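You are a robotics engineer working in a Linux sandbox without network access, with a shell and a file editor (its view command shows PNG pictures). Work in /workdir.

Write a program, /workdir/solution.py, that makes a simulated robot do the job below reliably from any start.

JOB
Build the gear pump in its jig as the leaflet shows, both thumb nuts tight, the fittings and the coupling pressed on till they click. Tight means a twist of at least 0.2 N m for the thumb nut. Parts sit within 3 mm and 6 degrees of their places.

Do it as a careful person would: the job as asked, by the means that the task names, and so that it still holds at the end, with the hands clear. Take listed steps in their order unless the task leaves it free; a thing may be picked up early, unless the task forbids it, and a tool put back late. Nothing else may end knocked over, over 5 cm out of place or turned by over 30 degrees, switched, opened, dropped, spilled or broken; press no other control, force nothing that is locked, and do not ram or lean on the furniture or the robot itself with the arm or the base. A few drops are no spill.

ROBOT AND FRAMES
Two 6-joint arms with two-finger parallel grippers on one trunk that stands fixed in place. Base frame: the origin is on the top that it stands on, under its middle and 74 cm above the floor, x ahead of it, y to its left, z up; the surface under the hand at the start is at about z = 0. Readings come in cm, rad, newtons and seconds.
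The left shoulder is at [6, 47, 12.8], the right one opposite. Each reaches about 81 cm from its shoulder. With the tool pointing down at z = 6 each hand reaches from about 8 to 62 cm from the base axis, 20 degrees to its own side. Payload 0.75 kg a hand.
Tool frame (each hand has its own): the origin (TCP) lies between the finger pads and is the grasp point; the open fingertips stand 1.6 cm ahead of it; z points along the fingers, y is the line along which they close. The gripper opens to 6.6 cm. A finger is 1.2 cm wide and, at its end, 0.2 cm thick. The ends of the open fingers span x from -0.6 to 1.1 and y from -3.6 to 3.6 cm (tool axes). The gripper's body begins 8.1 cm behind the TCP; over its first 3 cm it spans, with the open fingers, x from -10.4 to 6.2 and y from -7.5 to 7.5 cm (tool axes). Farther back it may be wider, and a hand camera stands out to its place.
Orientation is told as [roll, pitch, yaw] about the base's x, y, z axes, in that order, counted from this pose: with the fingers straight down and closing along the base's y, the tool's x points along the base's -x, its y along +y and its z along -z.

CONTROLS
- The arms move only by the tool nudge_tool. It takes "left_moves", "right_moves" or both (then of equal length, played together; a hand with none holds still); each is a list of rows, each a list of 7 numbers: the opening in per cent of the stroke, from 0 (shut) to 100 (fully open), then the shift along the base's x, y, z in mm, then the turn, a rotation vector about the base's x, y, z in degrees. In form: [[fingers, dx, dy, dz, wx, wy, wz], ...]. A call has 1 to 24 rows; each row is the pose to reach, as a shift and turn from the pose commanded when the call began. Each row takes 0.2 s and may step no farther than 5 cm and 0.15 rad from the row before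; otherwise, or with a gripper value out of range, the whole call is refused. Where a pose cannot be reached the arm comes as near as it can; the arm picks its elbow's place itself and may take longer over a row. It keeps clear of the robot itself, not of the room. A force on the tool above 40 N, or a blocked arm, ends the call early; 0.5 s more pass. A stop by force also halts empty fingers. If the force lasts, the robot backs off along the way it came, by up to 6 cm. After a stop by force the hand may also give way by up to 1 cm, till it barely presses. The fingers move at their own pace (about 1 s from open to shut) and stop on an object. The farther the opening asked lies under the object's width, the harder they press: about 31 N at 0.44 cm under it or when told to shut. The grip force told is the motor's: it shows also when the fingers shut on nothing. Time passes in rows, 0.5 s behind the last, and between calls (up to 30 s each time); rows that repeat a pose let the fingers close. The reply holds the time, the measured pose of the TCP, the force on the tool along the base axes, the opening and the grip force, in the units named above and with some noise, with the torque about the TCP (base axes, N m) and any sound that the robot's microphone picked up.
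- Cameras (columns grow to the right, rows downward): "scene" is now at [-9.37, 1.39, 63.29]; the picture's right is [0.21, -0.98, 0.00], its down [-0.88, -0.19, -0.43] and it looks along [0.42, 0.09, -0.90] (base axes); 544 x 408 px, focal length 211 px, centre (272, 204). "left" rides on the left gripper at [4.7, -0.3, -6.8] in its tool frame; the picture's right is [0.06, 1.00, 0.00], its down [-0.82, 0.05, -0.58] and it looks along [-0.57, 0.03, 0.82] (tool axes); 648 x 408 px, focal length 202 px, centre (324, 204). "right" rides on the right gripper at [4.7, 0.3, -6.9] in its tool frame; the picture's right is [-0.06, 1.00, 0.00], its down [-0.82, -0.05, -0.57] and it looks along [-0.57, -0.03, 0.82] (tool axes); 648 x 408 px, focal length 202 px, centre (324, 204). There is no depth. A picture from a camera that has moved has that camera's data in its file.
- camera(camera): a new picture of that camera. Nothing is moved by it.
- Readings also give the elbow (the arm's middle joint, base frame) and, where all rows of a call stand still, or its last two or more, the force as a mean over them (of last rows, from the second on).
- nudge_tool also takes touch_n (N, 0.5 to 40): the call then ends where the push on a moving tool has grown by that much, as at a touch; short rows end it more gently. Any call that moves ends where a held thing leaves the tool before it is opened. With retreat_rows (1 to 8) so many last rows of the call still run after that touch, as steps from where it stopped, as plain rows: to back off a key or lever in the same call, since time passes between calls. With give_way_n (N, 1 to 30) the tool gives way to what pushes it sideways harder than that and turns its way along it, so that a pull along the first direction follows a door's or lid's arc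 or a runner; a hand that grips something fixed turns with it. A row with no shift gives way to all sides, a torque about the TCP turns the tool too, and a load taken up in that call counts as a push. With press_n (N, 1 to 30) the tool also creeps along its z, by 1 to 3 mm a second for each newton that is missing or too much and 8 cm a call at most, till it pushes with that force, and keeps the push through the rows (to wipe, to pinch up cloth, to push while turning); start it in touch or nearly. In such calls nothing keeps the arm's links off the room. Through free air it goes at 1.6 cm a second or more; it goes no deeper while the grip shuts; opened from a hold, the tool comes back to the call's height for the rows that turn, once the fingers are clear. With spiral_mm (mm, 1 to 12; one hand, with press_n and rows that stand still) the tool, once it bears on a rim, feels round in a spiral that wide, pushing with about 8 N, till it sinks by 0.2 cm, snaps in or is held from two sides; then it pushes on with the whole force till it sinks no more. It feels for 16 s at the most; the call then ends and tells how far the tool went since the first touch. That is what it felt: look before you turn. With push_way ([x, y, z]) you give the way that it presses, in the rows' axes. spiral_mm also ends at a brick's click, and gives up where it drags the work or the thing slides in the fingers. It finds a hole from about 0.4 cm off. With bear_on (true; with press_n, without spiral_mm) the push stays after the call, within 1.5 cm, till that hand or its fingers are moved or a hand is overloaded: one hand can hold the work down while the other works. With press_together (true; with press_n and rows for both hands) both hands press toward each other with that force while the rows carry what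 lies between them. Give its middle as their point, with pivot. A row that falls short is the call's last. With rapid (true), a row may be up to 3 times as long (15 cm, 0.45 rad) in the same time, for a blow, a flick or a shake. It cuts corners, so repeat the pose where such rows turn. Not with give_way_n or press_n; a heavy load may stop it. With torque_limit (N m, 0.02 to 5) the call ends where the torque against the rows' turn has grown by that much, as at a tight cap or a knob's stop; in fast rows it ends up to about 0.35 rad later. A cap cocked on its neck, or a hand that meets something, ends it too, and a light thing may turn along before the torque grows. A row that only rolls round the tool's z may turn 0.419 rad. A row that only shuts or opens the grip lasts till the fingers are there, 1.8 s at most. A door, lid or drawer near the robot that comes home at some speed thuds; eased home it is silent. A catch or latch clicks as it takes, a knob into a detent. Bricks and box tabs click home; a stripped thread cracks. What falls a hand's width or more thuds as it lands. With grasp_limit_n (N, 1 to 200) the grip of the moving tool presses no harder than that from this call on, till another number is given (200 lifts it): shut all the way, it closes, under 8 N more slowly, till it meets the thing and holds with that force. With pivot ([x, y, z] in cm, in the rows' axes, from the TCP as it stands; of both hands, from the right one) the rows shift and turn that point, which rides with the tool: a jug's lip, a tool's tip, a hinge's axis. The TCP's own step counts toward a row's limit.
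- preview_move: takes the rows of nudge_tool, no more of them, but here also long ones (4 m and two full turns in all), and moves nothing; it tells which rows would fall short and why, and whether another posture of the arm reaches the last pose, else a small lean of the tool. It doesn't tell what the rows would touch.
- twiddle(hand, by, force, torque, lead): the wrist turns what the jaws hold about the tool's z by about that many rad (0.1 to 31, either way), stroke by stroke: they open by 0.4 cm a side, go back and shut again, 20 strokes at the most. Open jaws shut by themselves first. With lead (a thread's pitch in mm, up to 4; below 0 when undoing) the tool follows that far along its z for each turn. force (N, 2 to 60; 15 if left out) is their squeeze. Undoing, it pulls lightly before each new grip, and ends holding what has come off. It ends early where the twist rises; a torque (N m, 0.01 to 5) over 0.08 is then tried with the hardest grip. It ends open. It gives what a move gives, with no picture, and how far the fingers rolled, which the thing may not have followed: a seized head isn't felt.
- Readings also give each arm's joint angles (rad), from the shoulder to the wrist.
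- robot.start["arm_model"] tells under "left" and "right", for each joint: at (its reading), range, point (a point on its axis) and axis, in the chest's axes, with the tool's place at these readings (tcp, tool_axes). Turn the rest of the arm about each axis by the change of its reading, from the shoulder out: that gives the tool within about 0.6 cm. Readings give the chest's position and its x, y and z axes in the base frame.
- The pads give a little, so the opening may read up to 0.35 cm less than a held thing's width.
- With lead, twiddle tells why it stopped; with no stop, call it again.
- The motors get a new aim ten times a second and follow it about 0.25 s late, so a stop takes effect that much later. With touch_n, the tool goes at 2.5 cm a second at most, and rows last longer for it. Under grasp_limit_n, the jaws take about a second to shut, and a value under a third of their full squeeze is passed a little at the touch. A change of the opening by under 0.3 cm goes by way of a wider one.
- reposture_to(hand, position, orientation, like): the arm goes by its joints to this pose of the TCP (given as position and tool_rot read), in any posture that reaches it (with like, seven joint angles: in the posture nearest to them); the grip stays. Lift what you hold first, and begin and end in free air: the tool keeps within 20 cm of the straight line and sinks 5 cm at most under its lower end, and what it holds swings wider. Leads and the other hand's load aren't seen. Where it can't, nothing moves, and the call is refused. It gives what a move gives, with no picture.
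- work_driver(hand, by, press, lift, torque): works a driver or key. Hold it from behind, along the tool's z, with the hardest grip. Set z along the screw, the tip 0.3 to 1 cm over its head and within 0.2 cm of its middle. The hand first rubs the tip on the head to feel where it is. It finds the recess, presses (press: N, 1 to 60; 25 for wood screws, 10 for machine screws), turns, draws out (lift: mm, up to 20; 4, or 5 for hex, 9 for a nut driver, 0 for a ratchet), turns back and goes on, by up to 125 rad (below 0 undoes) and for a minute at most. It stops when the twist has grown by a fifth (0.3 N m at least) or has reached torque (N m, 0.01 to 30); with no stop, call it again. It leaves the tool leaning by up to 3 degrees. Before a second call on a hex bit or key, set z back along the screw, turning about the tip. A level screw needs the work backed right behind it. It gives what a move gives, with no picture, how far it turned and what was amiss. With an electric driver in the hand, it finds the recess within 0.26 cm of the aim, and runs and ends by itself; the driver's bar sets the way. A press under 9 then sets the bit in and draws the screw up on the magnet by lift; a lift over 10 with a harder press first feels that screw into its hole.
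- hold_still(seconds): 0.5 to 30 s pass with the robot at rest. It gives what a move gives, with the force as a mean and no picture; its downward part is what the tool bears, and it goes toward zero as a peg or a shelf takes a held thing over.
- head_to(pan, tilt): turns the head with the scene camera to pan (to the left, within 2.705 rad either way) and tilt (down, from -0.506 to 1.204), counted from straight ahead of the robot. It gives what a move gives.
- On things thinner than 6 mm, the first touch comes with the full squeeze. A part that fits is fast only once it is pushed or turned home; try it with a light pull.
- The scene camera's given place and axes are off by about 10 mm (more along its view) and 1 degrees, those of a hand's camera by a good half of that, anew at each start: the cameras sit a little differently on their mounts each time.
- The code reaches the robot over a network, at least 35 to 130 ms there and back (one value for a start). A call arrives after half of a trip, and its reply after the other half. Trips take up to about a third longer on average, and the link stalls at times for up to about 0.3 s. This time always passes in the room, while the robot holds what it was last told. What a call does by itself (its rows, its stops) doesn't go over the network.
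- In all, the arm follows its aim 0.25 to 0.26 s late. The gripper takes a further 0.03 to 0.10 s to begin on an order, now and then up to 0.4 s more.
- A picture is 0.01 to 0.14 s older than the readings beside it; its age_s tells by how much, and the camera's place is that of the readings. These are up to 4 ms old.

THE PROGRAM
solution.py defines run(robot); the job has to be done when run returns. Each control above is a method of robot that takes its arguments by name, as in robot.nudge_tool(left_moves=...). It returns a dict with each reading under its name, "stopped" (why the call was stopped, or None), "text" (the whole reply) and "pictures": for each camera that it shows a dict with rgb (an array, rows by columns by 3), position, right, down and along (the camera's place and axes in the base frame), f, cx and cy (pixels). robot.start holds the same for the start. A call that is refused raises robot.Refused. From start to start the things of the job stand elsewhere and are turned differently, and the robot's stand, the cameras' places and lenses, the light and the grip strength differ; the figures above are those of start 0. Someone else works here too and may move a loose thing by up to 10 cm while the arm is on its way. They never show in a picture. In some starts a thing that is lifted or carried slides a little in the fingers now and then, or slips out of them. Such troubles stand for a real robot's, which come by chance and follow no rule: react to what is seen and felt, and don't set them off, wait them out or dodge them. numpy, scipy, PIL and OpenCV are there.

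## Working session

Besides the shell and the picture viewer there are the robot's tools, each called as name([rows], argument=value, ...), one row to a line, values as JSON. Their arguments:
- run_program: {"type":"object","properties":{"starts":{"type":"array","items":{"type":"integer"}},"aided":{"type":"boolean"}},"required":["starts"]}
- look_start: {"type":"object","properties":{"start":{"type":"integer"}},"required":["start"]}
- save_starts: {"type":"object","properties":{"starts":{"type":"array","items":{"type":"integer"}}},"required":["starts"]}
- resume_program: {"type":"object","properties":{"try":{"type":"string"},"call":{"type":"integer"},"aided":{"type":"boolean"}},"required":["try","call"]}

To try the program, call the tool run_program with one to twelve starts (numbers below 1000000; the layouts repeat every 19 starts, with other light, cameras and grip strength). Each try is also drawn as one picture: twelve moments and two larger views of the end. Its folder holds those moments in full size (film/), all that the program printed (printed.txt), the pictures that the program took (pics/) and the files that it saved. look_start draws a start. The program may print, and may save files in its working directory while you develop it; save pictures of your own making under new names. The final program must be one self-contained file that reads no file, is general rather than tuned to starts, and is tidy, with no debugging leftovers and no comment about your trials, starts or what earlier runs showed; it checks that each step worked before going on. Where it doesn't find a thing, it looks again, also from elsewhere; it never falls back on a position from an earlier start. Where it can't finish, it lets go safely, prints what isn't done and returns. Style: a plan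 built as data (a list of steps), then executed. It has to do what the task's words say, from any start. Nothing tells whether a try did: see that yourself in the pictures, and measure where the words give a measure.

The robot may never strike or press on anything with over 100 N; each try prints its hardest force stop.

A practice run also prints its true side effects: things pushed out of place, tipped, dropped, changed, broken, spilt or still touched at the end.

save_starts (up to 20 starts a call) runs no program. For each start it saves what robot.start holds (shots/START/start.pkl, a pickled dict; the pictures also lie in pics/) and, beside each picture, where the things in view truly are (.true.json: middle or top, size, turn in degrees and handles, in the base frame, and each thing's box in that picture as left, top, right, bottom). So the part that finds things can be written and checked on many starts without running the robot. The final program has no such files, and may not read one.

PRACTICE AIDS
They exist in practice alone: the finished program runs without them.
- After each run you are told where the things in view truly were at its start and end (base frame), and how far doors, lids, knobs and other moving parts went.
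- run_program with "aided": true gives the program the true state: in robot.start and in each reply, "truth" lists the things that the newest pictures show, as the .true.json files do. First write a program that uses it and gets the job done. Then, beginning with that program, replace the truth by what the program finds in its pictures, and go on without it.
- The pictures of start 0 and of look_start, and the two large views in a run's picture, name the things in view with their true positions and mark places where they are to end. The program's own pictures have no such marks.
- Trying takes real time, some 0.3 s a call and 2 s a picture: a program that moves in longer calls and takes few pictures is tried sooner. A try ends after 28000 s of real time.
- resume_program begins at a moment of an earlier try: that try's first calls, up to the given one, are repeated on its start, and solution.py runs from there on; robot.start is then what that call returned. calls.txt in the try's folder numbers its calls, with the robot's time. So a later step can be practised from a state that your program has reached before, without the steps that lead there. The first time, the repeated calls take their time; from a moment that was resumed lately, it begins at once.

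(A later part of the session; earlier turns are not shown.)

```bash
cd /workdir; cat dev/src/g_handling.py
```

```text
# ---------------------------------------------------------------- picking and placing

OVERHEAD = 9.2      # a load that is carried this high clears the pump
RELAY = 9.0         # the strain that makes it worth putting a thing down on the way


@dataclass
class Hold:
    """A way to take a thing from where it is to where it is to be."""
    arm: Arm
    take: np.ndarray    # the tool's pose at either end
    put: np.ndarray
    start: np.ndarray   # the thing's pose at either end
    goal: np.ndarray
    strain: float


def tool_for(kind, held, goal, near):
    """The tool's pose, turned much as near is, at which a thing held so is at goal."""
    if kind.round:
        now = near @ held
        return moved(now, np.r_[origin(goal) - origin(now), np.cross(now[:3, 2], goal[:3, 2])]) @ inv(held)
    poses = goal @ kind.spins @ inv(held)
    return poses[np.argmin(norm(gap(near, poses)[:, 3:]))]


def top_over(thing, tool):
    """How far the top of a thing stands above the point where that tool pinches."""
    return carry(thing.pose, thing.kind.shape.corners)[:, 2].max() - carry(tool, thing.kind.pinch[None])[0, 2]


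class Handler(Finder):
    setbacks = 0        # with each of them, other ways to turn the hand are favoured

    def strain(self, arm, poses, opening, width, obstacles):
        """How awkward each of these poses of the tool is; infinite where it cannot be had."""
        joints = arm.joints_for(poses)
        room = np.minimum(arm.room(joints), arm.room(arm.joints_for(pose(3.5 * Z) @ poses)) + 0.05)
        good = (room > 0.04) & (poses[..., 2, 2] < -0.5)
        points, shut = hand_points(min(opening, STROKE)), hand_points(width)
        points = np.r_[points, shut[shut[:, 2] > 0]]
        clear = np.minimum(clearance(poses[good], points, obstacles, 1.2), carry(poses[good], points[points[:, 2] < 0])[..., 2].min(-1))
        clear = np.minimum(clear, clearance(inv(poses[good]), spikes(obstacles), [(fingers(min(opening, STROKE)), pose())], 1.2) + 0.3)
        strains = np.full(good.shape, np.inf)
        strains[good] = (3 * (1.2 - clear) ** 2 + 60 * np.maximum(0.2 - clear, 0) + 6 * np.maximum(0.3 - room[good], 0)
                         + joints[good][:, 3] ** 2 + 0.05 * np.abs(joints[good][:, 5])
                         + 0.5 * min(self.setbacks, 2) * (1 + np.cos(2 * joints[good][:, 5] + 2.4 * self.setbacks)))
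        return strains

    def best_hold(self, thing, start, goal, arms, steepest):
        """The least awkward way to take the thing from start to goal, leaning no more than steepest there."""
        kind, obstacles, holds = thing.kind, self.obstacles(thing), []
        fallen = tilt(start) > 0.3 and kind.turns > 2
        grips, bearings, leans = lattice([kind.grip, kind.height / 2][:1 + fallen], kind.bearings, np.radians(np.arange(-180, 180, 7.5))).T
        grasps = along(Z, grips) @ about(Z, bearings) @ about(Y, leans) @ DOWN @ pose(-kind.pinch)
        extras = fallen * (kind.grip - grips + min(self.setbacks, 2) * (1 + np.cos(5 * leans + 4 * grips + 2.4 * self.setbacks)))
        ends = [T @ kind.spins @ grasps[:, None] for T in (start, goal)]
        leans = [np.pi - tilt(poses) for poses in ends]
        fair = (leans[0].min(1) < (max(kind.steepest, 0.41) if tilt(start) < 0.1 and tilt(goal) < 0.1 else 1)) & (leans[1].min(1) < steepest)
        shies = along(Z, [0, max(0.5 - kind.grip, 0)])
        for arm in arms:
            strains = [self.strain(arm, shy @ poses[fair], kind.width + gape, kind.width, obstacles)
                       + lean[fair] + 3 * lean[fair] ** 2 + 30 * poses[fair][..., 2, 1] ** 2
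                       for poses, shy, gape, lean in zip(ends, shies, (1.8, 0.8), leans)]
            totals = strains[0].min(1) + strains[1].min(1) + extras[fair]
            if np.isfinite(totals).any():
                best = np.argmin(totals)
                take, put = (poses[fair][best, np.argmin(strain[best])] for poses, strain in zip(ends, strains))
                holds.append(Hold(arm, take, put, start, goal, totals[best]))
        return min(holds, key=lambda hold: hold.strain, default=Hold(None, start, goal, start, goal, np.inf))

    def free_spots(self, thing, near):
        """A few places on the bench with room for a hand, where both arms come."""
        spots = lattice(np.arange(12, 44, 2), np.arange(-24, 25, 2), [0])
        size = thing.kind.radius
        room = clearance(pose(spots), np.array([[0, 0, 0.3], [0, 0, 2]]), self.obstacles(thing), size + 5) - size
        reach = np.max([norm((spots - arm.shoulder)[:, :2]) for arm in self.arms], 0)
        merit, chosen = room - 0.4 * np.maximum(reach - 54, 0) - 0.02 * norm(spots - near), []
        for _ in range(3):
            chosen.append(spots[np.argmax(merit)])
            merit[norm(spots - chosen[-1]) < 5] = -np.inf
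        return chosen

    def next_hold(self, thing, goal):
        """The hold that takes the thing to goal, or else to a place from which that is easier."""
        kind = thing.kind
        starts = [thing.pose] + [thing.pose @ kind.flip] * int(kind.flips and tilt(thing.pose) > 1.3)
        options = [(hold.strain, hold) for hold in (self.best_hold(thing, start, goal, self.arms, kind.steepest) for start in starts)]
        if min(strain for strain, _ in options) > RELAY:
            yaws = about(Z, np.arange(4) * np.pi / 2)
            stances = np.r_[yaws[:4 if kind.turns == 1 else 1], yaws[:4 * (tilt(thing.pose) > 0.6 and kind.turns > 2)] @ kind.lying]
            for T in (pose(self.free_spots(thing, origin(thing.pose)))[:, None] @ stances).reshape(-1, 4, 4):
                if tilt(T) < 0.1:
                    onward = self.best_hold(thing, T, goal, self.arms, kind.steepest).strain
                else:
                    onward = self.best_hold(thing, T, pose(origin(T) * [1, 1, 0]), self.arms, 1.0).strain + RELAY + 3
                firsts = [self.best_hold(thing, start, T, self.arms, 1.0) for start in starts]
                options += [(first.strain + RELAY - 2 + onward, first) for first in firsts]
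        least, best = min(options, key=lambda option: option[0])
        if least > 80:
            raise Lost(thing, "lies where no hand can take it")
        return best

    def reach_up(self, arm, T, *rises):
        """Joints for T raised by the first of these heights that the arm can reach."""
        joints = arm.joints_for(along(Z, rises) @ T)
        return joints[np.argmax(arm.room(joints) > 0)]

    def rise(self, arm, height):
        """Go straight up, as far as the arm can."""
        arm.line(arm.tool_at(self.reach_up(arm, arm.tool, *np.linspace(height, 0.2, 8))), 0.9)

    def lift(self, arm):
        """Raise the arm's load off its footing; from the pump, above all that stands there."""
        corners = carry(inv(self.jig) @ arm.tool @ arm.load.pose, arm.load.kind.shape.corners)
        on_pump = (np.abs(corners.mean(0)[:2]) < (3.5, 7.5)).all()
        self.rise(arm, max(OVERHEAD - corners[:, 2].min(), 1) if on_pump else 2.5)

    def first_look(self, arm, thing, take, over):
        """Look at the thing from above the grasp, and from another side than the grasp itself will."""
        shifts = lattice((-3.5, -2, 0), (-2.5, 0, 2.5), (-4, -2.5, -1))
        poses = pose(over * Z) @ take @ pose(shifts)
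        joints, middle = arm.joints_for(poses), carry(thing.pose, thing.kind.middle[None])[0]
        rows = View(arm.lens, pose()).project(carry(inv(poses @ arm.mount), middle[None]))[:, 0, 1]
        parallax = norm(unit(origin(poses @ arm.mount) - middle) - unit(origin(take @ arm.mount) - middle))
        merit = (parallax - 0.03 * shifts[:, 2] - 0.02 * np.maximum(65 - rows, 0) - 9 * (arm.room(joints) < 0)
                 - 0.06 * np.abs(shifts[:, 1]) + clearance(poses, hand_points(STROKE)[::2], self.obstacles(), 2))
        self.travel(arm, joints[np.argmax(merit)])
        return arm.look()

    def grasp(self, thing, hold, steepest):
        """Look at the thing and close the fingers on it. Returns the hold as it came out."""
        kind, arm, thing.pose = thing.kind, self.take_turn(hold.arm), hold.start
        over = top_over(thing, hold.take) + 1.3
        arm.grip = min(100 * (kind.width + 1.8) / STROKE, 100)
        self.measure(self.first_look(arm, thing, hold.take, over), thing)
        hold, before = self.best_hold(thing, thing.pose, hold.goal, [arm], steepest), thing.pose
        if hold.strain > 70:
            raise Trouble(f"the {arm.side} hand cannot take the {kind.name} as it lies")
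        self.travel(arm, self.reach_up(arm, hold.take, over + 1.5, over + 0.5))
        arm.line(pose(over * Z) @ hold.take)
        self.measure(arm.look(), thing)
        take = tool_for(kind, inv(hold.take) @ before, thing.pose, hold.take)
        take[2, 3] += max(0.06 - carry(take, hand_points(kind.width))[:, 2].min(), 0)
        arm.line(pose(0.7 * Z) @ take, 0.8)
        arm.settle(take, kind.pinch, 0.1, 2)
        if arm.lower(take, kind.pinch) < 0.4:
            arm.set_opening(0)
        if abs(arm.opening - kind.width + 0.15) > 0.35:
            self.withdraw(arm, kind.width + 1.8, over)
            raise Lost(thing, "was missed by the fingers")
        held = inv(arm.tool) @ thing.pose
        held[1, 3] -= carry(held, kind.grip * Z[None])[0, 1]
        thing.pose, thing.doubt = held, turned(thing.doubt, inv(arm.tool)) + spread((0.04, 0.03, 0.04), (0.01, 0.015, 0.02))
        self.things.remove(thing)
        arm.load = thing
        return hold

    def gauge(self, arm, joints, play=0.35):
        """Look at the load on the way to above these joint values.

        Tells whether it was made out, and whether it has slid down or turned (by up to play) in the fingers.
        """
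        thing, kind, views = arm.load, arm.load.kind.bare(), []
        tool, pinch = arm.tool_at(joints), pose(kind.pinch)
        height = OVERHEAD + tool[2, 3] - carry(tool @ thing.pose, kind.shape.corners)[:, 2].min()
        for nearer in (8, 4, 0):
            self.travel(arm, self.raised(arm, joints, height, nearer))
            views.append(arm.look())
            views[-1].camera, views[-1].blockers = arm.mount, [(fingers(arm.opening), pose())]
        firm, guesses = recognise(views, kind, thing.pose, thing.doubt + spread((0.04, 0.01, 0.04), (0.003, 0.01, 0.005))), []
        drops = np.arange(-0.6, 1.5, 0.04)
        for angle in np.arange(-play, play, 0.05):
            T = pinch @ about(Y, angle) @ inv(pinch) @ thing.pose
            poses = along(-tool[2, :3] * [1, 0, 1], drops) @ T
            scores = joint_likeness(views, kind, T, 1.0)(poses) - 0.1 * abs(angle) - 0.03 * np.abs(drops)
            guesses.append((scores.max(), poses[np.argmax(scores)]))
        slid = best_of(recognise(views, kind, T, thing.doubt + pivoted(spread((0.02, 0.01, 0.06), (0.003, 0.025, 0.005)), T, origin(inv(T) @ pinch)))
                       for _, T in sorted(guesses, key=lambda guess: -guess[0])[:2])
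        found = slid if slid.merit > firm.merit + 0.13 else firm
        thing.pose, thing.doubt = found.pose, found.covariance
        return found.merit > 0.28, found is slid

    def withdraw(self, arm, opening, rise):
        arm.set_opening(opening)
        self.rise(arm, rise)

    def let_go(self, arm):
        thing, arm.load = arm.load, None
        thing.pose, thing.doubt = arm.tool @ thing.pose, spread(0.12, 0.02)
        self.things.append(thing)
        self.withdraw(arm, thing.kind.width + 0.8, top_over(thing, arm.tool) + 2)

    def set_down(self, arm, goal, near):
        """Put the arm's load on the bench, with the tool turned much as near is."""
        thing = arm.load
        seen, _ = self.gauge(arm, self.reach_up(arm, tool_for(thing.kind, thing.pose, goal, near), 3, 2))
        put = tool_for(thing.kind, thing.pose, goal, near)
        self.travel(arm, self.reach_up(arm, put, 3, 2))
        arm.line(pose(1.0 * Z) @ put, 0.8)
        arm.settle(put, origin(thing.pose), 0.2)
        for push in (0.25, 0.8):
            if arm.lower(pose(-0.6 * Z) @ put, origin(thing.pose), 0.35, push) < 0.85:
                break
        resting = put @ thing.pose
        self.let_go(arm)
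        thing.pose, thing.doubt = resting, spread((0.25, 0.25, 0.1), 0.02)
        if not seen:
            raise Lost(thing, "was put down without being made out")

    def put_aside(self, arm):
        """Put the arm's load on a free part of the bench."""
        self.lift(arm)
        self.gauge(arm, arm.joints, 1.6)
        thing, kind, foot = arm.load, arm.load.kind, origin(arm.tool @ arm.load.pose)
        stances = about(Z, np.arange(16) * np.pi / 8)[:, None] @ np.array([pose(), kind.lying][:1 + (kind.turns > 2)])
        goals = (pose(self.free_spots(thing, foot))[:, None] @ stances.reshape(-1, 4, 4)).reshape(-1, 4, 4)
        tools = goals @ inv(thing.pose)
        best = np.argmin(self.strain(arm, tools, kind.width + 0.8, kind.width, self.obstacles()) + 5 * tilt(goals))
        self.set_down(arm, goals[best], tools[best])
```

```bash
cd /workdir; cat dev/src/h_job.py
```

```text
# ---------------------------------------------------------------- the job

FINGERTIPS = 1.9    # how far they stand ahead of the TCP when they hold something
LEAD = 0.0175       # how far a thumb nut sinks for each rad
SWEEP = 2.8         # how far the tool rolls either way
TIGHT = 0.2         # N m
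TURNING = 60        # a nut that is not tight after so many rad is not on its thread
ATTEMPTS = 10
DITHER = [(0, 0, 0), (0, 0, 0), (0.12, 0, 0), (-0.06, 0.1, 0), (-0.06, -0.1, 0)]


@dataclass
class Step:
    """Fit a part of this kind. Heights are those of its underside, in the jig's frame."""
    kind: Kind
    place: tuple
    seat: float         # where it ends
    entry: float        # where its close fit begins
    clear: float        # above which it meets nothing
    finish: str = "rest"

    @property
    def stop(self):
        """How far the part is lowered before it is finished."""
        return self.entry if self.finish == "screw" else self.seat


class Builder(Handler):
    fast = False        # whether the present step's part has clicked or got tight
    turned = 0.0        # how far it has been screwed on

    def fitted(self, kind):
        return [thing for thing in self.things if thing.fitted and thing.kind is kind]

    def sight_jig(self, view, arm, step):
        """Where the jig lies as the arm reckons at this moment. The cover has play, so it guides only what sits in it."""
        shape = Shape().join(JIG, pose())
        for thing in self.things:
            if thing.fitted:
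                shape.join(thing.kind.shape, inv(self.jig) @ thing.pose, edges=thing.kind is COVER and step.place not in STUDS)
        if self.fitted(HOUSING):
            shape.edges = shape.edges[(shape.edges[:, 2] < PLATE_TOP + 0.1) | (shape.edges[:, 2] > COVER_TOP - 0.1)]
        others = [(thing.kind.shape, thing.pose) for thing in self.things if not thing.fitted]
        others += [(arm.load.kind.shape, arm.tool @ arm.load.pose)] if arm.load else []
        found = fit([view], shape, self.jig, spread(0.1, 0.005), others=others)
        return found.pose if found.support > 0.4 else self.jig

    def place_of(self, step, height):
        """The pose of the step's part at that height over its place."""
        turn = 0.0
        if step.kind is IDLER_GEAR:
            turn = TOOTH / 2 - heading(inv(self.jig) @ self.fitted(DRIVE_GEAR)[0].pose)
        return self.jig @ pose((*step.place, height), turn * Z)

    def line_up(self, arm, step, near, dither):
        """Look at the held part's place. Returns the tool's pose for its stop."""
        view, thing = arm.look(), arm.load
        shift = self.sight_jig(view, arm, step) @ inv(self.jig)
        if step.kind is IDLER_GEAR:
            mate = self.fitted(DRIVE_GEAR)[0]
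            found = fit([view], mate.kind.shape, shift @ mate.pose, spread(0.05, (0.01, 0.01, 0.03)), others=[(thing.kind.shape, arm.tool @ thing.pose)])
            mate.pose = inv(shift) @ found.pose
        return pose(dither) @ tool_for(thing.kind, thing.pose, shift @ self.place_of(step, step.stop), near)

    def sink(self, arm, target):
        """Lower a part that has entered its place. True if it, or the fingertips beyond it, get down to the target."""
        foot = origin(arm.load.pose)
        depth = origin((arm.tool - target) @ pose(foot))[2]
        return arm.lower(pose(-(depth + 0.15) * Z) @ arm.tool, foot) < 0.7 + max(FINGERTIPS - foot[2], 0)

    def insert(self, arm, step, near):
        """Bring the held part to its place and lower it to its stop."""
        thing, entry, clear = arm.load, step.entry - step.stop, step.clear - step.stop
        kind, goal = thing.kind, self.place_of(step, step.stop)
        for tries, dither in enumerate(DITHER):
            seen, slid = self.gauge(arm, self.reach_up(arm, tool_for(kind, thing.pose, goal, near), clear + 2.5, clear + 1.6), 1.6 if tries else 0.35)
            if not seen:
                raise Trouble(f"the {kind.name} is not held as it should be")
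            target = tool_for(kind, thing.pose, goal, near)
            if slid and (np.pi - tilt(target) > kind.steepest + 0.05 or self.strain(arm, target[None], kind.width + 0.8, kind.width, self.obstacles())[0] > 25):
                raise Trouble(f"the {kind.name} has slid too far in the fingers")
            self.travel(arm, self.reach_up(arm, target, clear + 2.5, clear + 1.6))
            arm.line(pose((clear + 1.2) * Z) @ target, 0.8)
            target, foot = self.line_up(arm, step, near, dither), origin(thing.pose)
            if clear > entry:
                arm.lower(pose((clear + 0.4) * Z) @ target, foot)
                arm.settle(target, foot, 0.07)
            arm.lower(pose((entry + 0.5) * Z) @ target, foot)
            target, foot = self.line_up(arm, step, near, dither), origin(thing.pose)
            arm.settle(target, foot)
            left = arm.lower(pose((entry - 0.45) * Z) @ target, foot, 0.33)
            if left < 0.9 if step.finish == "screw" else left < 0.2 and self.sink(arm, target):
                return
            arm.line(pose(1.0 * Z) @ arm.tool, 0.5)
            self.lift(arm)
        raise Trouble(f"the {kind.name} does not go in")

    def tighten(self, arm):
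        """Turn on by small steps. True once the nut bears a twist well over the one asked for."""
        twists = [0.0]
        while len(twists) < 20 and arm.joints[5] < JOINT_HIGH[5] - 0.04:
            arm.shove(np.r_[np.zeros(5), 0.03])
            twists.append(arm.reply[arm.side + "_ft_torque"][2])
            if min(twists[-2:]) > 1.8 * TIGHT:
                return True
        return sum(twist > 1.6 * TIGHT for twist in twists) > 2

    def screw_on(self, arm):
        """Turn the nut that stands on its stud, stroke by stroke. True once it is tight."""
        centre, begun = origin(arm.tool @ pose(NUT.pinch)), self.turned
        centre[2] = (arm.tool @ arm.load.pose)[2, 3] + NUT.grip
        while self.turned < begun + TURNING:
            start = arm.joints[5]
            if not arm.roll(SWEEP, 0.14, torque_limit=TIGHT) and self.tighten(arm):
                return True
            self.turned += max(arm.joints[5] - start, 1)
            arm.set_opening(NUT.width + 1.1)
            arm.roll(-SWEEP, 0.4, rapid=True)
            goal = pose(centre - min(LEAD * (self.turned - begun + SWEEP), 0.7) * Z, Z * heading(arm.tool @ DOWN)) @ DOWN @ pose(-NUT.pinch)
            arm.lower(goal, NUT.pinch, 0.3)
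            arm.settle(goal, NUT.pinch, 0.1, 2)
            arm.set_opening(0)
        return False

    def press_home(self, arm):
        """Press ever harder on the held part. True once it clicks."""
        def clicked():
            return "snap" in arm.heard or "click" in arm.heard
        bend, count = arm.bend(4, origin(arm.load.pose)), 0
        while count < (2 if clicked() else 7):
            count += 1
            if not arm.shove(bend):
                return clicked()
        arm.shove(-count * bend)
        return clicked()

    def offset(self, thing, step):
        """How far the thing is beside the step's seat, and how far above it."""
        miss, corners = inv(self.place_of(step, step.seat)) @ thing.pose, thing.kind.shape.corners
        aside = norm(carry(miss, thing.kind.middle[None])[0, :2]) + max(tilt(miss) - 0.08, 0) * 3
        return aside, (carry(miss, corners) - corners)[:, 2].max()

    def accept(self, thing, step):
        """Count the thing as fitted if it sits in the step's seat."""
        aside, above = self.offset(thing, step)
        thing.fitted = max(aside, above) < 0.6 if self.fast else aside < 0.3 and above < 0.35 and step.finish == "rest"
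        if thing.fitted:
            seat = self.place_of(step, step.seat)
            thing.pose = seat @ about(Z, heading(inv(seat) @ thing.pose) if thing.kind.turns == 12 else 0.0)
        return thing.fitted

    def check(self, arm, thing, step):
        """See that the part that was let go sits in its place."""
        view, seat = arm.look(), self.place_of(step, step.seat)
        shift = self.sight_jig(view, arm, step) @ inv(self.jig)
        seat = shift @ seat @ about(Z, heading(inv(seat) @ thing.pose) if thing.kind.turns == 12 else 0.0)
        seated, left = (recognise([view], thing.kind, T, thing.doubt, self.obstacles(thing)) for T in (seat, thing.pose))
        found = left if left.merit > seated.merit + 0.1 else seated
        thing.pose = inv(shift) @ found.pose
        if found.merit < 0.45 or not self.accept(thing, step):
            raise Lost(thing, "is not seen in its seat")

    def part_for(self, step):
        loose = [thing for thing in self.things if thing.kind is step.kind and not thing.fitted]
        seat = origin(self.place_of(step, step.seat))
        return min(loose, key=lambda thing: norm(origin(thing.pose) - seat)) if loose else self.search(step.kind)

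    def attempt(self, step):
        """Take the step's part one stage further. True once it is fitted."""
        thing, goal = self.part_for(step), self.place_of(step, step.stop)
        if self.accept(thing, step):
            return True
        aside, above = self.offset(thing, step)
        threaded = step.finish == "screw" and aside < 0.3 and above < 0.3 + (step.entry - step.seat) * (self.turned < TURNING)
        hold = self.best_hold(thing, thing.pose, goal, self.arms, step.kind.steepest) if threaded else self.next_hold(thing, goal)
        hold = self.grasp(thing, hold, step.kind.steepest if hold.goal is goal else 1.0)
        arm = hold.arm
        if not threaded:
            arm.heard, self.turned = "", 0.0
            self.lift(arm)
            if hold.goal is not goal:
                self.set_down(arm, hold.goal, hold.put)
                return False
            self.insert(arm, step, hold.put)
        try:
            self.fast = step.finish != "rest" and {"screw": self.screw_on, "press": self.press_home}[step.finish](arm)
        finally:
            self.let_go(arm)
        self.check(arm, thing, step)
        return True

    def recover(self, step, trouble):
        """Empty the hands, and find the thing again that was lost."""
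        if isinstance(trouble, Lost):
            thing = trouble.thing
            for arm in self.arms:
                if arm.load is thing:
                    self.let_go(arm)
            self.things = [other for other in self.things if other is not thing]
            last = origin(thing.pose @ pose(thing.kind.middle))
            self.letdowns.append((thing.kind, last))
            self.search(thing.kind, last, [self.place_of(step, step.seat), thing.pose])
        for arm in self.arms:
            if arm.load:
                self.put_aside(arm)

    def carry_out(self, step):
        """Fit the step's part, whatever goes amiss on the way."""
        self.fast, self.turned, self.setbacks, trouble = False, 0.0, 0, None
        for _ in range(ATTEMPTS):
            try:
                if trouble:
                    self.recover(step, trouble)
                trouble = None
                if self.attempt(step):
                    return
            except (Trouble, self.robot.Refused) as error:
                print(f"Fitting the {step.kind.name}: {error}.")
                trouble, self.setbacks = error, self.setbacks + 1
        raise Missing(f"the {step.kind.name} could not be fitted")

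    def stand_down(self):
        """Put down what is held and take both hands away."""
        for arm in self.arms:
            if arm.load:
                with suppress(Trouble, self.robot.Refused):
                    self.put_aside(arm)
            with suppress(Trouble, self.robot.Refused):
                if arm.load:
                    self.let_go(arm)
                self.park(arm)


PLAN = [
    Step(AXLE, IDLER_HOLE, seat=1.8, entry=BASE_TOP, clear=BASE_TOP),
    *(Step(DOWEL, hole, seat=1.8, entry=BASE_TOP, clear=BASE_TOP) for hole in DOWEL_HOLES),
    Step(DRIVE_GEAR, DRIVE_HOLE, seat=1.9, entry=BASE_TOP, clear=BASE_TOP),
    Step(IDLER_GEAR, IDLER_HOLE, seat=BASE_TOP, entry=4.4, clear=5.6),
    Step(HOUSING, (0, 0), seat=BASE_TOP, entry=5.4, clear=8.1),
    Step(COVER, (0, 0), seat=HOUSING_TOP, entry=5.6, clear=8.1),
    *(Step(WASHER, stud, seat=COVER_TOP, entry=STUD_TOP, clear=STUD_TOP) for stud in STUDS),
    Step(BUSH, DRIVE_HOLE, seat=4.7, entry=COVER_TOP, clear=8.1),
    *(Step(NUT, stud, seat=6.0, entry=STUD_TOP, clear=STUD_TOP, finish="screw") for stud in STUDS),
    Step(INLET, INLET_PORT, seat=4.8, entry=COVER_TOP, clear=COVER_TOP, finish="press"),
    Step(OUTLET, OUTLET_PORT, seat=4.8, entry=COVER_TOP, clear=COVER_TOP, finish="press"),
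    Step(COUPLING, DRIVE_HOLE, seat=6.9, entry=8.1, clear=8.1, finish="press"),
]


def run(robot):
    builder, done = Builder(robot), 0
    try:
        builder.survey()
        for step in PLAN:
            builder.carry_out(step)
            done += 1
        print("The pump is built.")
    except Exception as error:
        print(f"Stopped: {error}. Not fitted: {', '.join(step.kind.name for step in PLAN[done:])}.")
    builder.stand_down()
```

```bash
cd /workdir; cat dev/replay.py dev/calls.py dev/pics.py tmp/f1.py tmp/sub.py; ls runs | tail -12; ls runs/031_start88 | head; cat runs/031_start88/printed.txt
```

```text
"""Offline replay of a run's pictures: no motion."""
import sys,os,glob,json; sys.path.insert(0,'/workdir/dev')
from harness import *
class Tape:
    class Refused(Exception): pass
    def __init__(s,run):
        no=int(run.split('start')[1]); s.start=pickle.load(open(f'/workdir/shots/{no}/start.pkl','rb'))
        s.files=sorted(glob.glob(f'/workdir/runs/{run}/pics/*.png'),key=lambda f:int(os.path.basename(f).split('_')[0]))[3:]
        s.k=0; s.n=0; s.now=rig.all_truth(no).values(); s.seen=rig.all_truth(no)
    def pic(s,f):
        p=json.load(open(f[:-4]+'.json')); p['rgb']=cv2.imread(f)[:,:,::-1].copy(); return p
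    def seek(s,n): s.k=[int(os.path.basename(f).split('_')[0]) for f in s.files].index(n)
    def camera(s,camera):
        f=s.files[s.k]; s.k+=1; s.n=int(os.path.basename(f).split('_')[0])
        return {'pictures':{camera:s.pic(f)}}
    def side(s): return os.path.basename(s.files[s.k])[:-4].split('_')[1]
    def head_to(s,**k): pass
def begin(run):
    os.makedirs('/workdir/tmp/rp',exist_ok=True); os.chdir('/workdir/tmp/rp')
    rig.LOG=sys.stdout
    Bench.travel=lambda *a: None
    def look_from(b,arm,joints):
        arm=b.arms[b.robot.side()=='right']; arm.opening=6.6; return arm.look()
    Bench.look_from=look_from
    robot=Tape(run); install(robot); return Builder(robot),robot
if __name__=='__main__':
    b,robot=begin(sys.argv[1]); b.survey()
    for a in b.arms:
        print(a.side,'errors',f(a.errors*np.r_[[57.3]*6,[10]*3,[57.3]*3,[10]*3,[57.3]*3]),'mount',f(gap(a.told_mount,a.mount)*MM))
        for s in b.sightings:
            if s[0] is a: print('   ',f(b.jig_slopes(a,s[1],s[2])[0]*MM),f(origin(a.tool_at(s[1]))))
    print(f(origin(b.jig)))
    open(f'/workdir/tmp/rp/{sys.argv[1]}.pk','wb').write(pickled(b))
"""Compact list of calls with picture names: RUN a-b"""
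import sys,glob,os
run=sys.argv[1]; a,b=map(int,sys.argv[2].split('-'))
pics=sorted((int(os.path.basename(f).split('_')[0]),os.path.basename(f)[:-4]) for f in glob.glob(f'/workdir/runs/{run}/pics/*.png'))[3:]
t=0;k=0;out=[]
for l in open(f'/workdir/runs/{run}/calls.txt'):
    w=l.split(); n,tt,name=int(w[0]),float(w[1]),w[3]
    s=f'{tt-t:.1f}'; t=tt
    if name=='camera': s='['+pics[k][1]+']'; k+=1
    elif name!='nudge_tool': s=name[:3].upper()
    if a<=n<=b: out.append((f'\n{n}: ' if n%20==0 or n==a else '')+s)
print(' '.join(out))
"""Contact sheet of a run's pictures: RUN a-b [crop]"""
import sys,glob,cv2,numpy as np,os,json
run=sys.argv[1]; a,b=map(int,sys.argv[2].split('-')); crop=len(sys.argv)>3
fs=[f for f in glob.glob(f'/workdir/runs/{run}/pics/*.png') if a<=int(os.path.basename(f).split('_')[0])<=b]
fs.sort(key=lambda f:int(os.path.basename(f).split('_')[0])); ims=[]
for f in fs[:30]:
    im=cv2.imread(f)
    if 'scene' not in f:
        im=im[::-1,::-1]
        if crop: im=im[90:330,164:484]
    im=cv2.resize(im,(320,240) if len(fs)>12 else (400,300),interpolation=cv2.INTER_AREA if not crop else cv2.INTER_CUBIC)
    j=json.load(open(f[:-4]+'.json'))
    cv2.putText(im,os.path.basename(f)[:-4]+' '+str(np.round(j.get('position',[0]),0)),(4,14),0,0.45,(0,255,255),1); ims.append(im)
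n=5 if len(fs)>12 else 4
while len(ims)%n: ims.append(ims[0]*0)
cv2.imwrite('/workdir/tmp/a.png',np.vstack([np.hstack(ims[i:i+n]) for i in range(0,len(ims),n)])); print(len(fs))
import sys; sys.path.insert(0,'/workdir/dev')
from harness import *
ims=[]
for no in sys.argv[1:]:
  start=pickle.load(open(f'/workdir/shots/{no}/start.pkl','rb'))
  class R: pass
  R.start=start
  for side in('left','right'):
    a=Arm(R,side); a.find_mount([a.lens]); v=View(a.lens,a.mount); sh=fingers(STROKE)
    pts=sh.outline(origin(a.mount))[0]; px=v.project(pts)
    im=cv2.resize(np.uint8(255*(v.rgb[:,:,::-1]/255.)**0.6),None,fx=2.4,fy=2.4,interpolation=cv2.INTER_CUBIC)
    for q in px: cv2.circle(im,tuple(np.round((q+.5)*2.4-.5).astype(int).tolist()),1,(0,255,0),-1)
    im=im[::-1,::-1][:620].copy(); cv2.putText(im,f'{no} {side} '+f(gap(a.told_mount,a.mount)*MM),(600,30),0,0.7,(0,255,255),2); ims.append(im)
cv2.imwrite('/workdir/tmp/a.png',np.vstack(ims))
def sub(p,*pairs):
    p='/workdir/dev/src/'+p; s=open(p).read()
    for a,b in pairs:
        assert s.count(a)==1,(p,a,s.count(a))
        s=s.replace(a,b)
    open(p,'w').write(s)
def cut(p,a,b,new):
    p='/workdir/dev/src/'+p; s=open(p).read()
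    i=s.index(a); j=s.index(b,i) if b else len(s)
    open(p,'w').write(s[:i]+new+s[j:])
030_start78
030_start79
031_start80
031_start81
031_start82
031_start83
031_start84
031_start85
031_start86
031_start87
031_start88
031_start89
calls.txt
film
film.png
pics
printed.txt
solution.py
Fitting the drive gear: the drive gear is not where it was.
Fitting the drive gear: the drive gear is not held as it should be.
Fitting the drive gear: the drive gear was put down without being made out.
Fitting the thumb nut: the thumb nut has left the fingers.
Fitting the thumb nut: the thumb nut has left the fingers.
Fitting the thumb nut: the thumb nut has left the fingers.
Stopped: the thumb nut is nowhere to be seen. Not fitted: thumb nut, thumb nut, inlet fitting, outlet fitting, coupling.
```

```bash
cd /workdir; cat dev/harness.py dev/pack.py dev/build.py
```

```text
"""Development harness: logging, checkpoints, overlays."""
import sys,os,pickle,time,traceback,resource; sys.path.insert(0,'/workdir/dev')
os.environ.setdefault('OPENBLAS_NUM_THREADS','1')
import pump, rig
from pump import *
from rig import say
cv2.setNumThreads(1)
PINCH=np.array([0.3,0,1.55])
MM=np.array([10,10,10,57.3,57.3,57.3])
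def f(v): return '['+' '.join('%.1f'%x for x in np.ravel(v))+']'
KINDS={'idler axle':AXLE,'dowel':DOWEL,'drive gear':DRIVE_GEAR,'idler gear':IDLER_GEAR,'gear housing':HOUSING,'pump cover':COVER,'small washer':WASHER,'flanged bush':BUSH,'thumb nut':NUT,'inlet fitting':INLET,'outlet fitting':OUTLET,'drive coupling':COUPLING,'shaft block':SHAFT_BLOCK,'fitting block':FITTING_BLOCK,'ribbed rest':REST}
NAME={id(k.shape):k.name for k in KINDS.values()}
class S: robot=None; nfit=0; draw=True; b=None; quiet=0; views=None; seen={}
def overlay(v,shape,T,label,others=(),pad=10):
    S.nfit+=1
    pts=shape.outline(origin(inv(T)@v.camera))[0]; w=carry(T,pts); px=v.project(w); ok=v.sees(w,others)
    ins=v.inside(px)
    if not ins.any() or not S.draw: return
    lo,hi=px[ins].min(0),px[ins].max(0); u=np.round((lo+hi)/2); r=int(max(hi-lo)*.6)+pad
    im=cv2.resize(cv2.getRectSubPix(v.rgb[:,:,::-1].copy(),(2*r,2*r),tuple(u+.5)),(380,380),interpolation=cv2.INTER_CUBIC)
    for q,o in zip(px,ok): cv2.circle(im,tuple(np.round(((q-u-.5+r)*190/r-.5)).astype(int).tolist()),1 if o else 0,(0,255,0) if o else (0,0,255),-1)
    im=im[::-1,::-1].copy(); cv2.putText(im,f'{S.nfit} '+label,(4,16),0,0.55,(0,255,255),1); os.makedirs('fits',exist_ok=True); cv2.imwrite('fits/%03d.jpg'%S.nfit,im,[1,92])
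def wrap(cls,name,after,before=None):
    g=getattr(cls,name)
    def w(*a,**k):
        if before: before(*a,**k)
        r=g(*a,**k); after(r,*a,**k); return r
    setattr(cls,name,w)
def base_true():
    if not hasattr(S,'base'):
        ts=[t for t in getattr(S.robot,'seen',{}).values() if t['name']=='pump base']
        if not ts: return origin(S.b.jig)
        S.base=np.array(ts[0]['centre'])
    return S.base
def vs(kind,T):
    """Believed against true."""
    c=carry(T,kind.middle[None])[0]+(base_true()-origin(S.b.jig))*[1,1,0]
    ts=[t for t in getattr(S.robot,'now',[]) if KINDS.get(t['name']) is kind]
    if not ts: return 'true ?'
    t=min(ts,key=lambda t:norm(c-t['centre']))
    return f"err {f(10*(c-t['centre']))} tilt {57.3*tilt(T):.0f}/{t['tilt']}"
def install(robot):
    S.robot=robot
    wrap(Bench,'__init__',lambda r,b,*a: setattr(S,'b',b))
    def onfit(r,views,shape,expected,cov,start=None,reaches=None,others=()):
        if sys._getframe(2).f_code.co_name=='recognise': return
        n=NAME.get(id(shape),'jig' if shape.solids else 'fingers')
        overlay(views[-1],shape,r.pose,f'{n} {r.support:.2f}',others)
        say(f'  #{S.nfit} c{robot.n} fit {n} {f(gap(expected,r.pose)*MM)} sup {r.support:.2f} n{r.count}')
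    def onrec(r,views,kind,expected,cov,others=()):
        S.fits=S.fits[-5:]+[r]
        if S.quiet: return
        overlay(views[-1],kind.shape,r.pose,f'{kind.name} {r.merit:.2f}',others)
        who=sys._getframe(2); who=(who.f_back if who.f_code.co_name=='<genexpr>' else who); who=(who.f_back if who.f_code.co_name=='best_of' else who).f_code.co_name
        say(f'  #{S.nfit} c{robot.n} {who} {kind.name} {f(gap(expected,r.pose)*MM)} n{r.count} merit {r.merit:.2f} {vs(kind,r.pose)}')
    wrap(pump,'fit',onfit); wrap(pump,'recognise',onrec)
    wrap(Finder,'close_ups',lambda r,*a: setattr(S,'views',r))
    def pregauge(b,arm,*a): S.quiet=1; S.before=(arm.load.pose.copy(),arm.load.doubt.copy()); S.looks=[]; S.fits=[]
    def ongauge(r,b,arm,joints,play=.35):
        S.quiet=0; t=arm.load; v=S.looks[-1][0]
        overlay(v,t.kind.shape,t.pose,f'{t.kind.name} gauge {r}')
        say(f'  #{S.nfit} c{robot.n} GAUGE {t.kind.name} {"SLID" if r[1] else "firm" if r[0] else "STRANGE"} {f(gap(S.before[0],t.pose)*MM)} merits {" ".join("%.2f"%x.merit for x in S.fits[-3:])} before {vs(t.kind,arm.tool@S.before[0])} after {vs(t.kind,arm.tool@t.pose)}')
        os.makedirs('gauge',exist_ok=True)
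        open(f'gauge/{robot.n}.pk','wb').write(pickled(dict(n=robot.n,k=t.kind,before=S.before,after=t.pose,mount=arm.mount,opening=arm.opening,play=play,jig=b.jig,down=-arm.tool_at(joints)[2,:3],
            looks=[(dict(rgb=v.rgb,f=v.focal,cx=v.centre[0]+.5,cy=v.centre[1]+.5),T,tr) for v,T,tr in S.looks])))
    S.looks=[]; S.fits=[]
    wrap(Handler,'gauge',ongauge,pregauge)
    wrap(Arm,'look',lambda v,a: S.looks.append((v,a.tool,getattr(robot,'now',[]))) or S.looks.__delitem__(slice(0,-3)))
    def prestock(b,*a): S.quiet=1
    def onstock(r,b,chart,kind):
        S.quiet=0; say(f'  c{robot.n} stands {kind.name} {f(origin(r.pose))} merit {r.merit:.2f} {vs(kind,r.pose) if r.merit else ""}')
    wrap(Finder,'standing',onstock,prestock)
    def oninspect(r,b,kind,place,span,likely):
        S.quiet=0
        for v in S.views: overlay(v,kind.shape,r.pose,f'{kind.name} {r.merit:.2f}',b.obstacles(),30)
        say(f'  #{S.nfit} c{robot.n} INSPECT {kind.name} at {f(place)} -> {f(origin(r.pose))} merit {r.merit:.2f} sup {r.support:.2f} n{r.count} {vs(kind,r.pose)} cpu {time.process_time():.0f}')
    def preinspect(b,*a):
        S.quiet=1; S.last=pickled((b,a))
    wrap(Finder,'inspect',oninspect,preinspect)
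    def onups(r,b,*a):
        os.makedirs('insp',exist_ok=True)
        open(f'insp/{robot.n}.pk','wb').write(pickled((S.last,[(dict(rgb=v.rgb,f=v.focal,cx=v.centre[0]+.5,cy=v.centre[1]+.5),v.camera,v.blockers) for v in r],getattr(robot,'now',[]))))
    wrap(Finder,'close_ups',onups)
    wrap(Arm,'settle',lambda r,a,*x,**k: say(f'  c{robot.n} settle {f(r*MM)}'))
    wrap(Arm,'line',lambda r,a,goal,*x,**k: (not r) and say(f'  c{robot.n} line {f(gap(goal@pose(PINCH),a.tool@pose(PINCH))*MM)} z {origin(a.tool@pose(PINCH))[2]:.2f} F {f(a.reply[a.side+"_wrist_force"])} w {a.opening} CUT'))
    wrap(Arm,'set_opening',lambda r,a,w,**k: w==0 and say(f'  c{robot.n} shut -> {a.opening} {a.reply[a.side+"_finger_force"]}N'))
    wrap(Builder,'accept',lambda r,b,thing,step: b.offset(thing,step)[0]<1.5 and (say('  accept',r,'%.2f %.2f'%b.offset(thing,step)),tell(b,thing.kind)))
    wrap(Builder,'screw_on',lambda r,b,arm: say('  SCREWED',r,'%.1f'%b.turned,arm.heard))
    def ontight(r,b,arm): say('  TIGHTEN',r,' '.join('%.3f:%.2f'%x for x in S.tw)); S.tw=None
    S.tw=None
    wrap(Builder,'tighten',ontight,lambda b,arm: setattr(S,'tw',[(arm.joints[5],arm.reply[arm.side+'_ft_torque'][2])]))
    wrap(Arm,'shove',lambda r,a,c: S.tw and S.tw.append((a.joints[5],a.reply[a.side+'_ft_torque'][2])))
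    wrap(Builder,'press_home',lambda r,b,arm: say('  PRESSED',r,arm.heard,f(arm.reply[arm.side+'_wrist_force'])))
    def ontake(r,a,reply):
        extra={k:v for k,v in reply.items() if not k.startswith(('left_','right_','chest','head','right joints','left joints')) and not k.startswith('stopped in') and k not in('t','text','pictures','truth','arm_model','stops so far') and v}
        if extra: say(f'  c{robot.n} !',str(extra)[:170])
    wrap(Arm,'take',ontake)
    def onhold(h,b,thing,*a,**k):
        if sys._getframe(2).f_code.co_name in('grasp','attempt'): say('  hold',thing.kind.name,f(origin(h.start)),'->',f(origin(h.goal)),h.arm and h.arm.side,round(float(h.strain),1),'leans',round(float(180-57.3*tilt(h.take))),round(float(180-57.3*tilt(h.put))),'yaws',round(float(57.3*heading(h.take))),round(float(57.3*heading(h.put))))
    wrap(Handler,'best_hold',onhold); wrap(Handler,'next_hold',onhold)
    wrap(Arm,'lower',lambda r,a,goal,p,*x,**k: say(f'  c{robot.n} lower {f(gap(goal@pose(p),a.tool@pose(p))*MM)} z {origin(a.tool@pose(p))[2]:.2f} F {f(a.reply[a.side+"_wrist_force"])} w {a.opening}'))

    wrap(Builder,'carry_out',lambda *a: None,lambda b,step: save(b,f'{PLAN.index(step) if step in PLAN else "?"} {step.kind.name}'))
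    def onrecover(b,step,trouble):
        S.quiet=0; say(f'TROUBLE c{robot.n}',trouble); save(b,'recover')
        if not isinstance(trouble,Trouble): say(''.join(traceback.format_exception(trouble)))
    wrap(Builder,'recover',lambda *a: None,onrecover)
    wrap(Builder,'stand_down',lambda r,b: (robot.camera(camera='scene'),save(b,'end'),say('rss',resource.getrusage(0).ru_maxrss//1000)))
    for name in('survey','carry_out'):
        def guard(g):
            def w(*a):
                try: return g(*a)
                except Exception: say('FATAL',traceback.format_exc()); raise
            return w
        setattr(Builder,name,guard(getattr(Builder,name)))
class Saver(pickle.Pickler):
    def persistent_id(s,o):
        if o is S.robot: return 'robot'
        if o is ROUGH: return 'rough'
        if isinstance(o,Kind): return 'k:'+o.name
class Loader(pickle.Unpickler):
    def persistent_load(s,i): return S.robot if i=='robot' else ROUGH if i=='rough' else next(k for k in [*KINDS.values(),LEAFLET,CARTON,STAND] if 'k:'+k.name==i)
def pickled(o):
    import io; s=io.BytesIO(); Saver(s).dump(o); return s.getvalue()
def unpickled(d):
    import io; return Loader(io.BytesIO(d)).load()
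def save(b,tag):
    os.makedirs('ck',exist_ok=True); Saver(open(f'ck/{S.robot.n}.pk','wb')).dump((b,tag)); say(f'== c{S.robot.n} {tag} t {max(a.reply["t"] for a in b.arms):.0f} cpu {time.process_time():.0f} {time.strftime("%H:%M")}')
def restore(path): return Loader(open(path,'rb')).load()
def tell(b,kind):
    base=base_true()
    for t in getattr(S.robot,'now',[]):
        if KINDS.get(t['name']) is kind and norm(np.array(t['centre'][:2])-base[:2])<8: say('  TRUTH',t['name'],f(np.array(t['centre'][:2])-base[:2]),'z',t['foot_top_z'],'yaw',t['yaw'],'tilt',t['tilt'])
def inject(robot,drops):
    """Let the part go on the way: drops maps a step's number to the number of the call after the grasp."""
    S.count=None; S.step=None
    wrap(Builder,'carry_out',lambda *a: None,lambda b,step: setattr(S,'step',PLAN.index(step)))
    wrap(Handler,'grasp',lambda r,b,*a: setattr(S,'count',drops.pop(S.step,None)))
    nudge=robot.nudge_tool
    def nudge_tool(**kw):
        if S.count is not None:
            S.count-=1
            if S.count<0:
                S.count=None; key=[k for k in kw if k.endswith('moves')][0]; arm=S.b.arms[key[0]=='r']
                if arm.load:
                    rows=kw[key]; k=int(np.random.default_rng(robot.n).integers(len(rows))); g=min(100,100*(arm.load.kind.width+.8)/6.6)
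                    rows=rows[:k]+[[g,*r[1:]] for r in (rows[k:]+rows[-1:]*2)[:3]]
                    r=nudge(**{key:rows}); say(f'INJECTED c{robot.n} drop of',arm.load.kind.name,'at',r[arm.side+'_position'])
                    return dict(nudge(**{key:[[0.,0,0,0,0,0,0]]}),stopped='slip')
        return nudge(**kw)
    robot.nudge_tool=nudge_tool
def main(robot,drops=None):
    robot=rig.Proxy(robot); install(robot)
    if drops: inject(robot,drops)
    pump.run(robot)
"""solution.py = pump + logging in one file. Optional argument: a dict of drops by layout."""
import sys
src={n:open(f'/workdir/dev/{n}.py').read().replace("sys.path.insert(0,'/workdir/dev')","pass") for n in ('pump','rig','harness')}
drops=sys.argv[1] if len(sys.argv)>1 else None
open('/workdir/solution.py','w').write(f'''import sys, types
SOURCES = {src!r}
for name, text in SOURCES.items():
    sys.modules[name] = types.ModuleType(name)
    exec(compile(text, "/workdir/dev/" + name + ".py", "exec"), sys.modules[name].__dict__)
def run(robot):
    sys.modules["harness"].main(robot{f", {drops}.get(sys.modules['rig'].start_no())" if drops else ""})
''')
import glob
src=''.join(open(f).read() for f in sorted(glob.glob('/workdir/dev/src/*.py')))
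open('/workdir/dev/pump.py','w').write(src)
```

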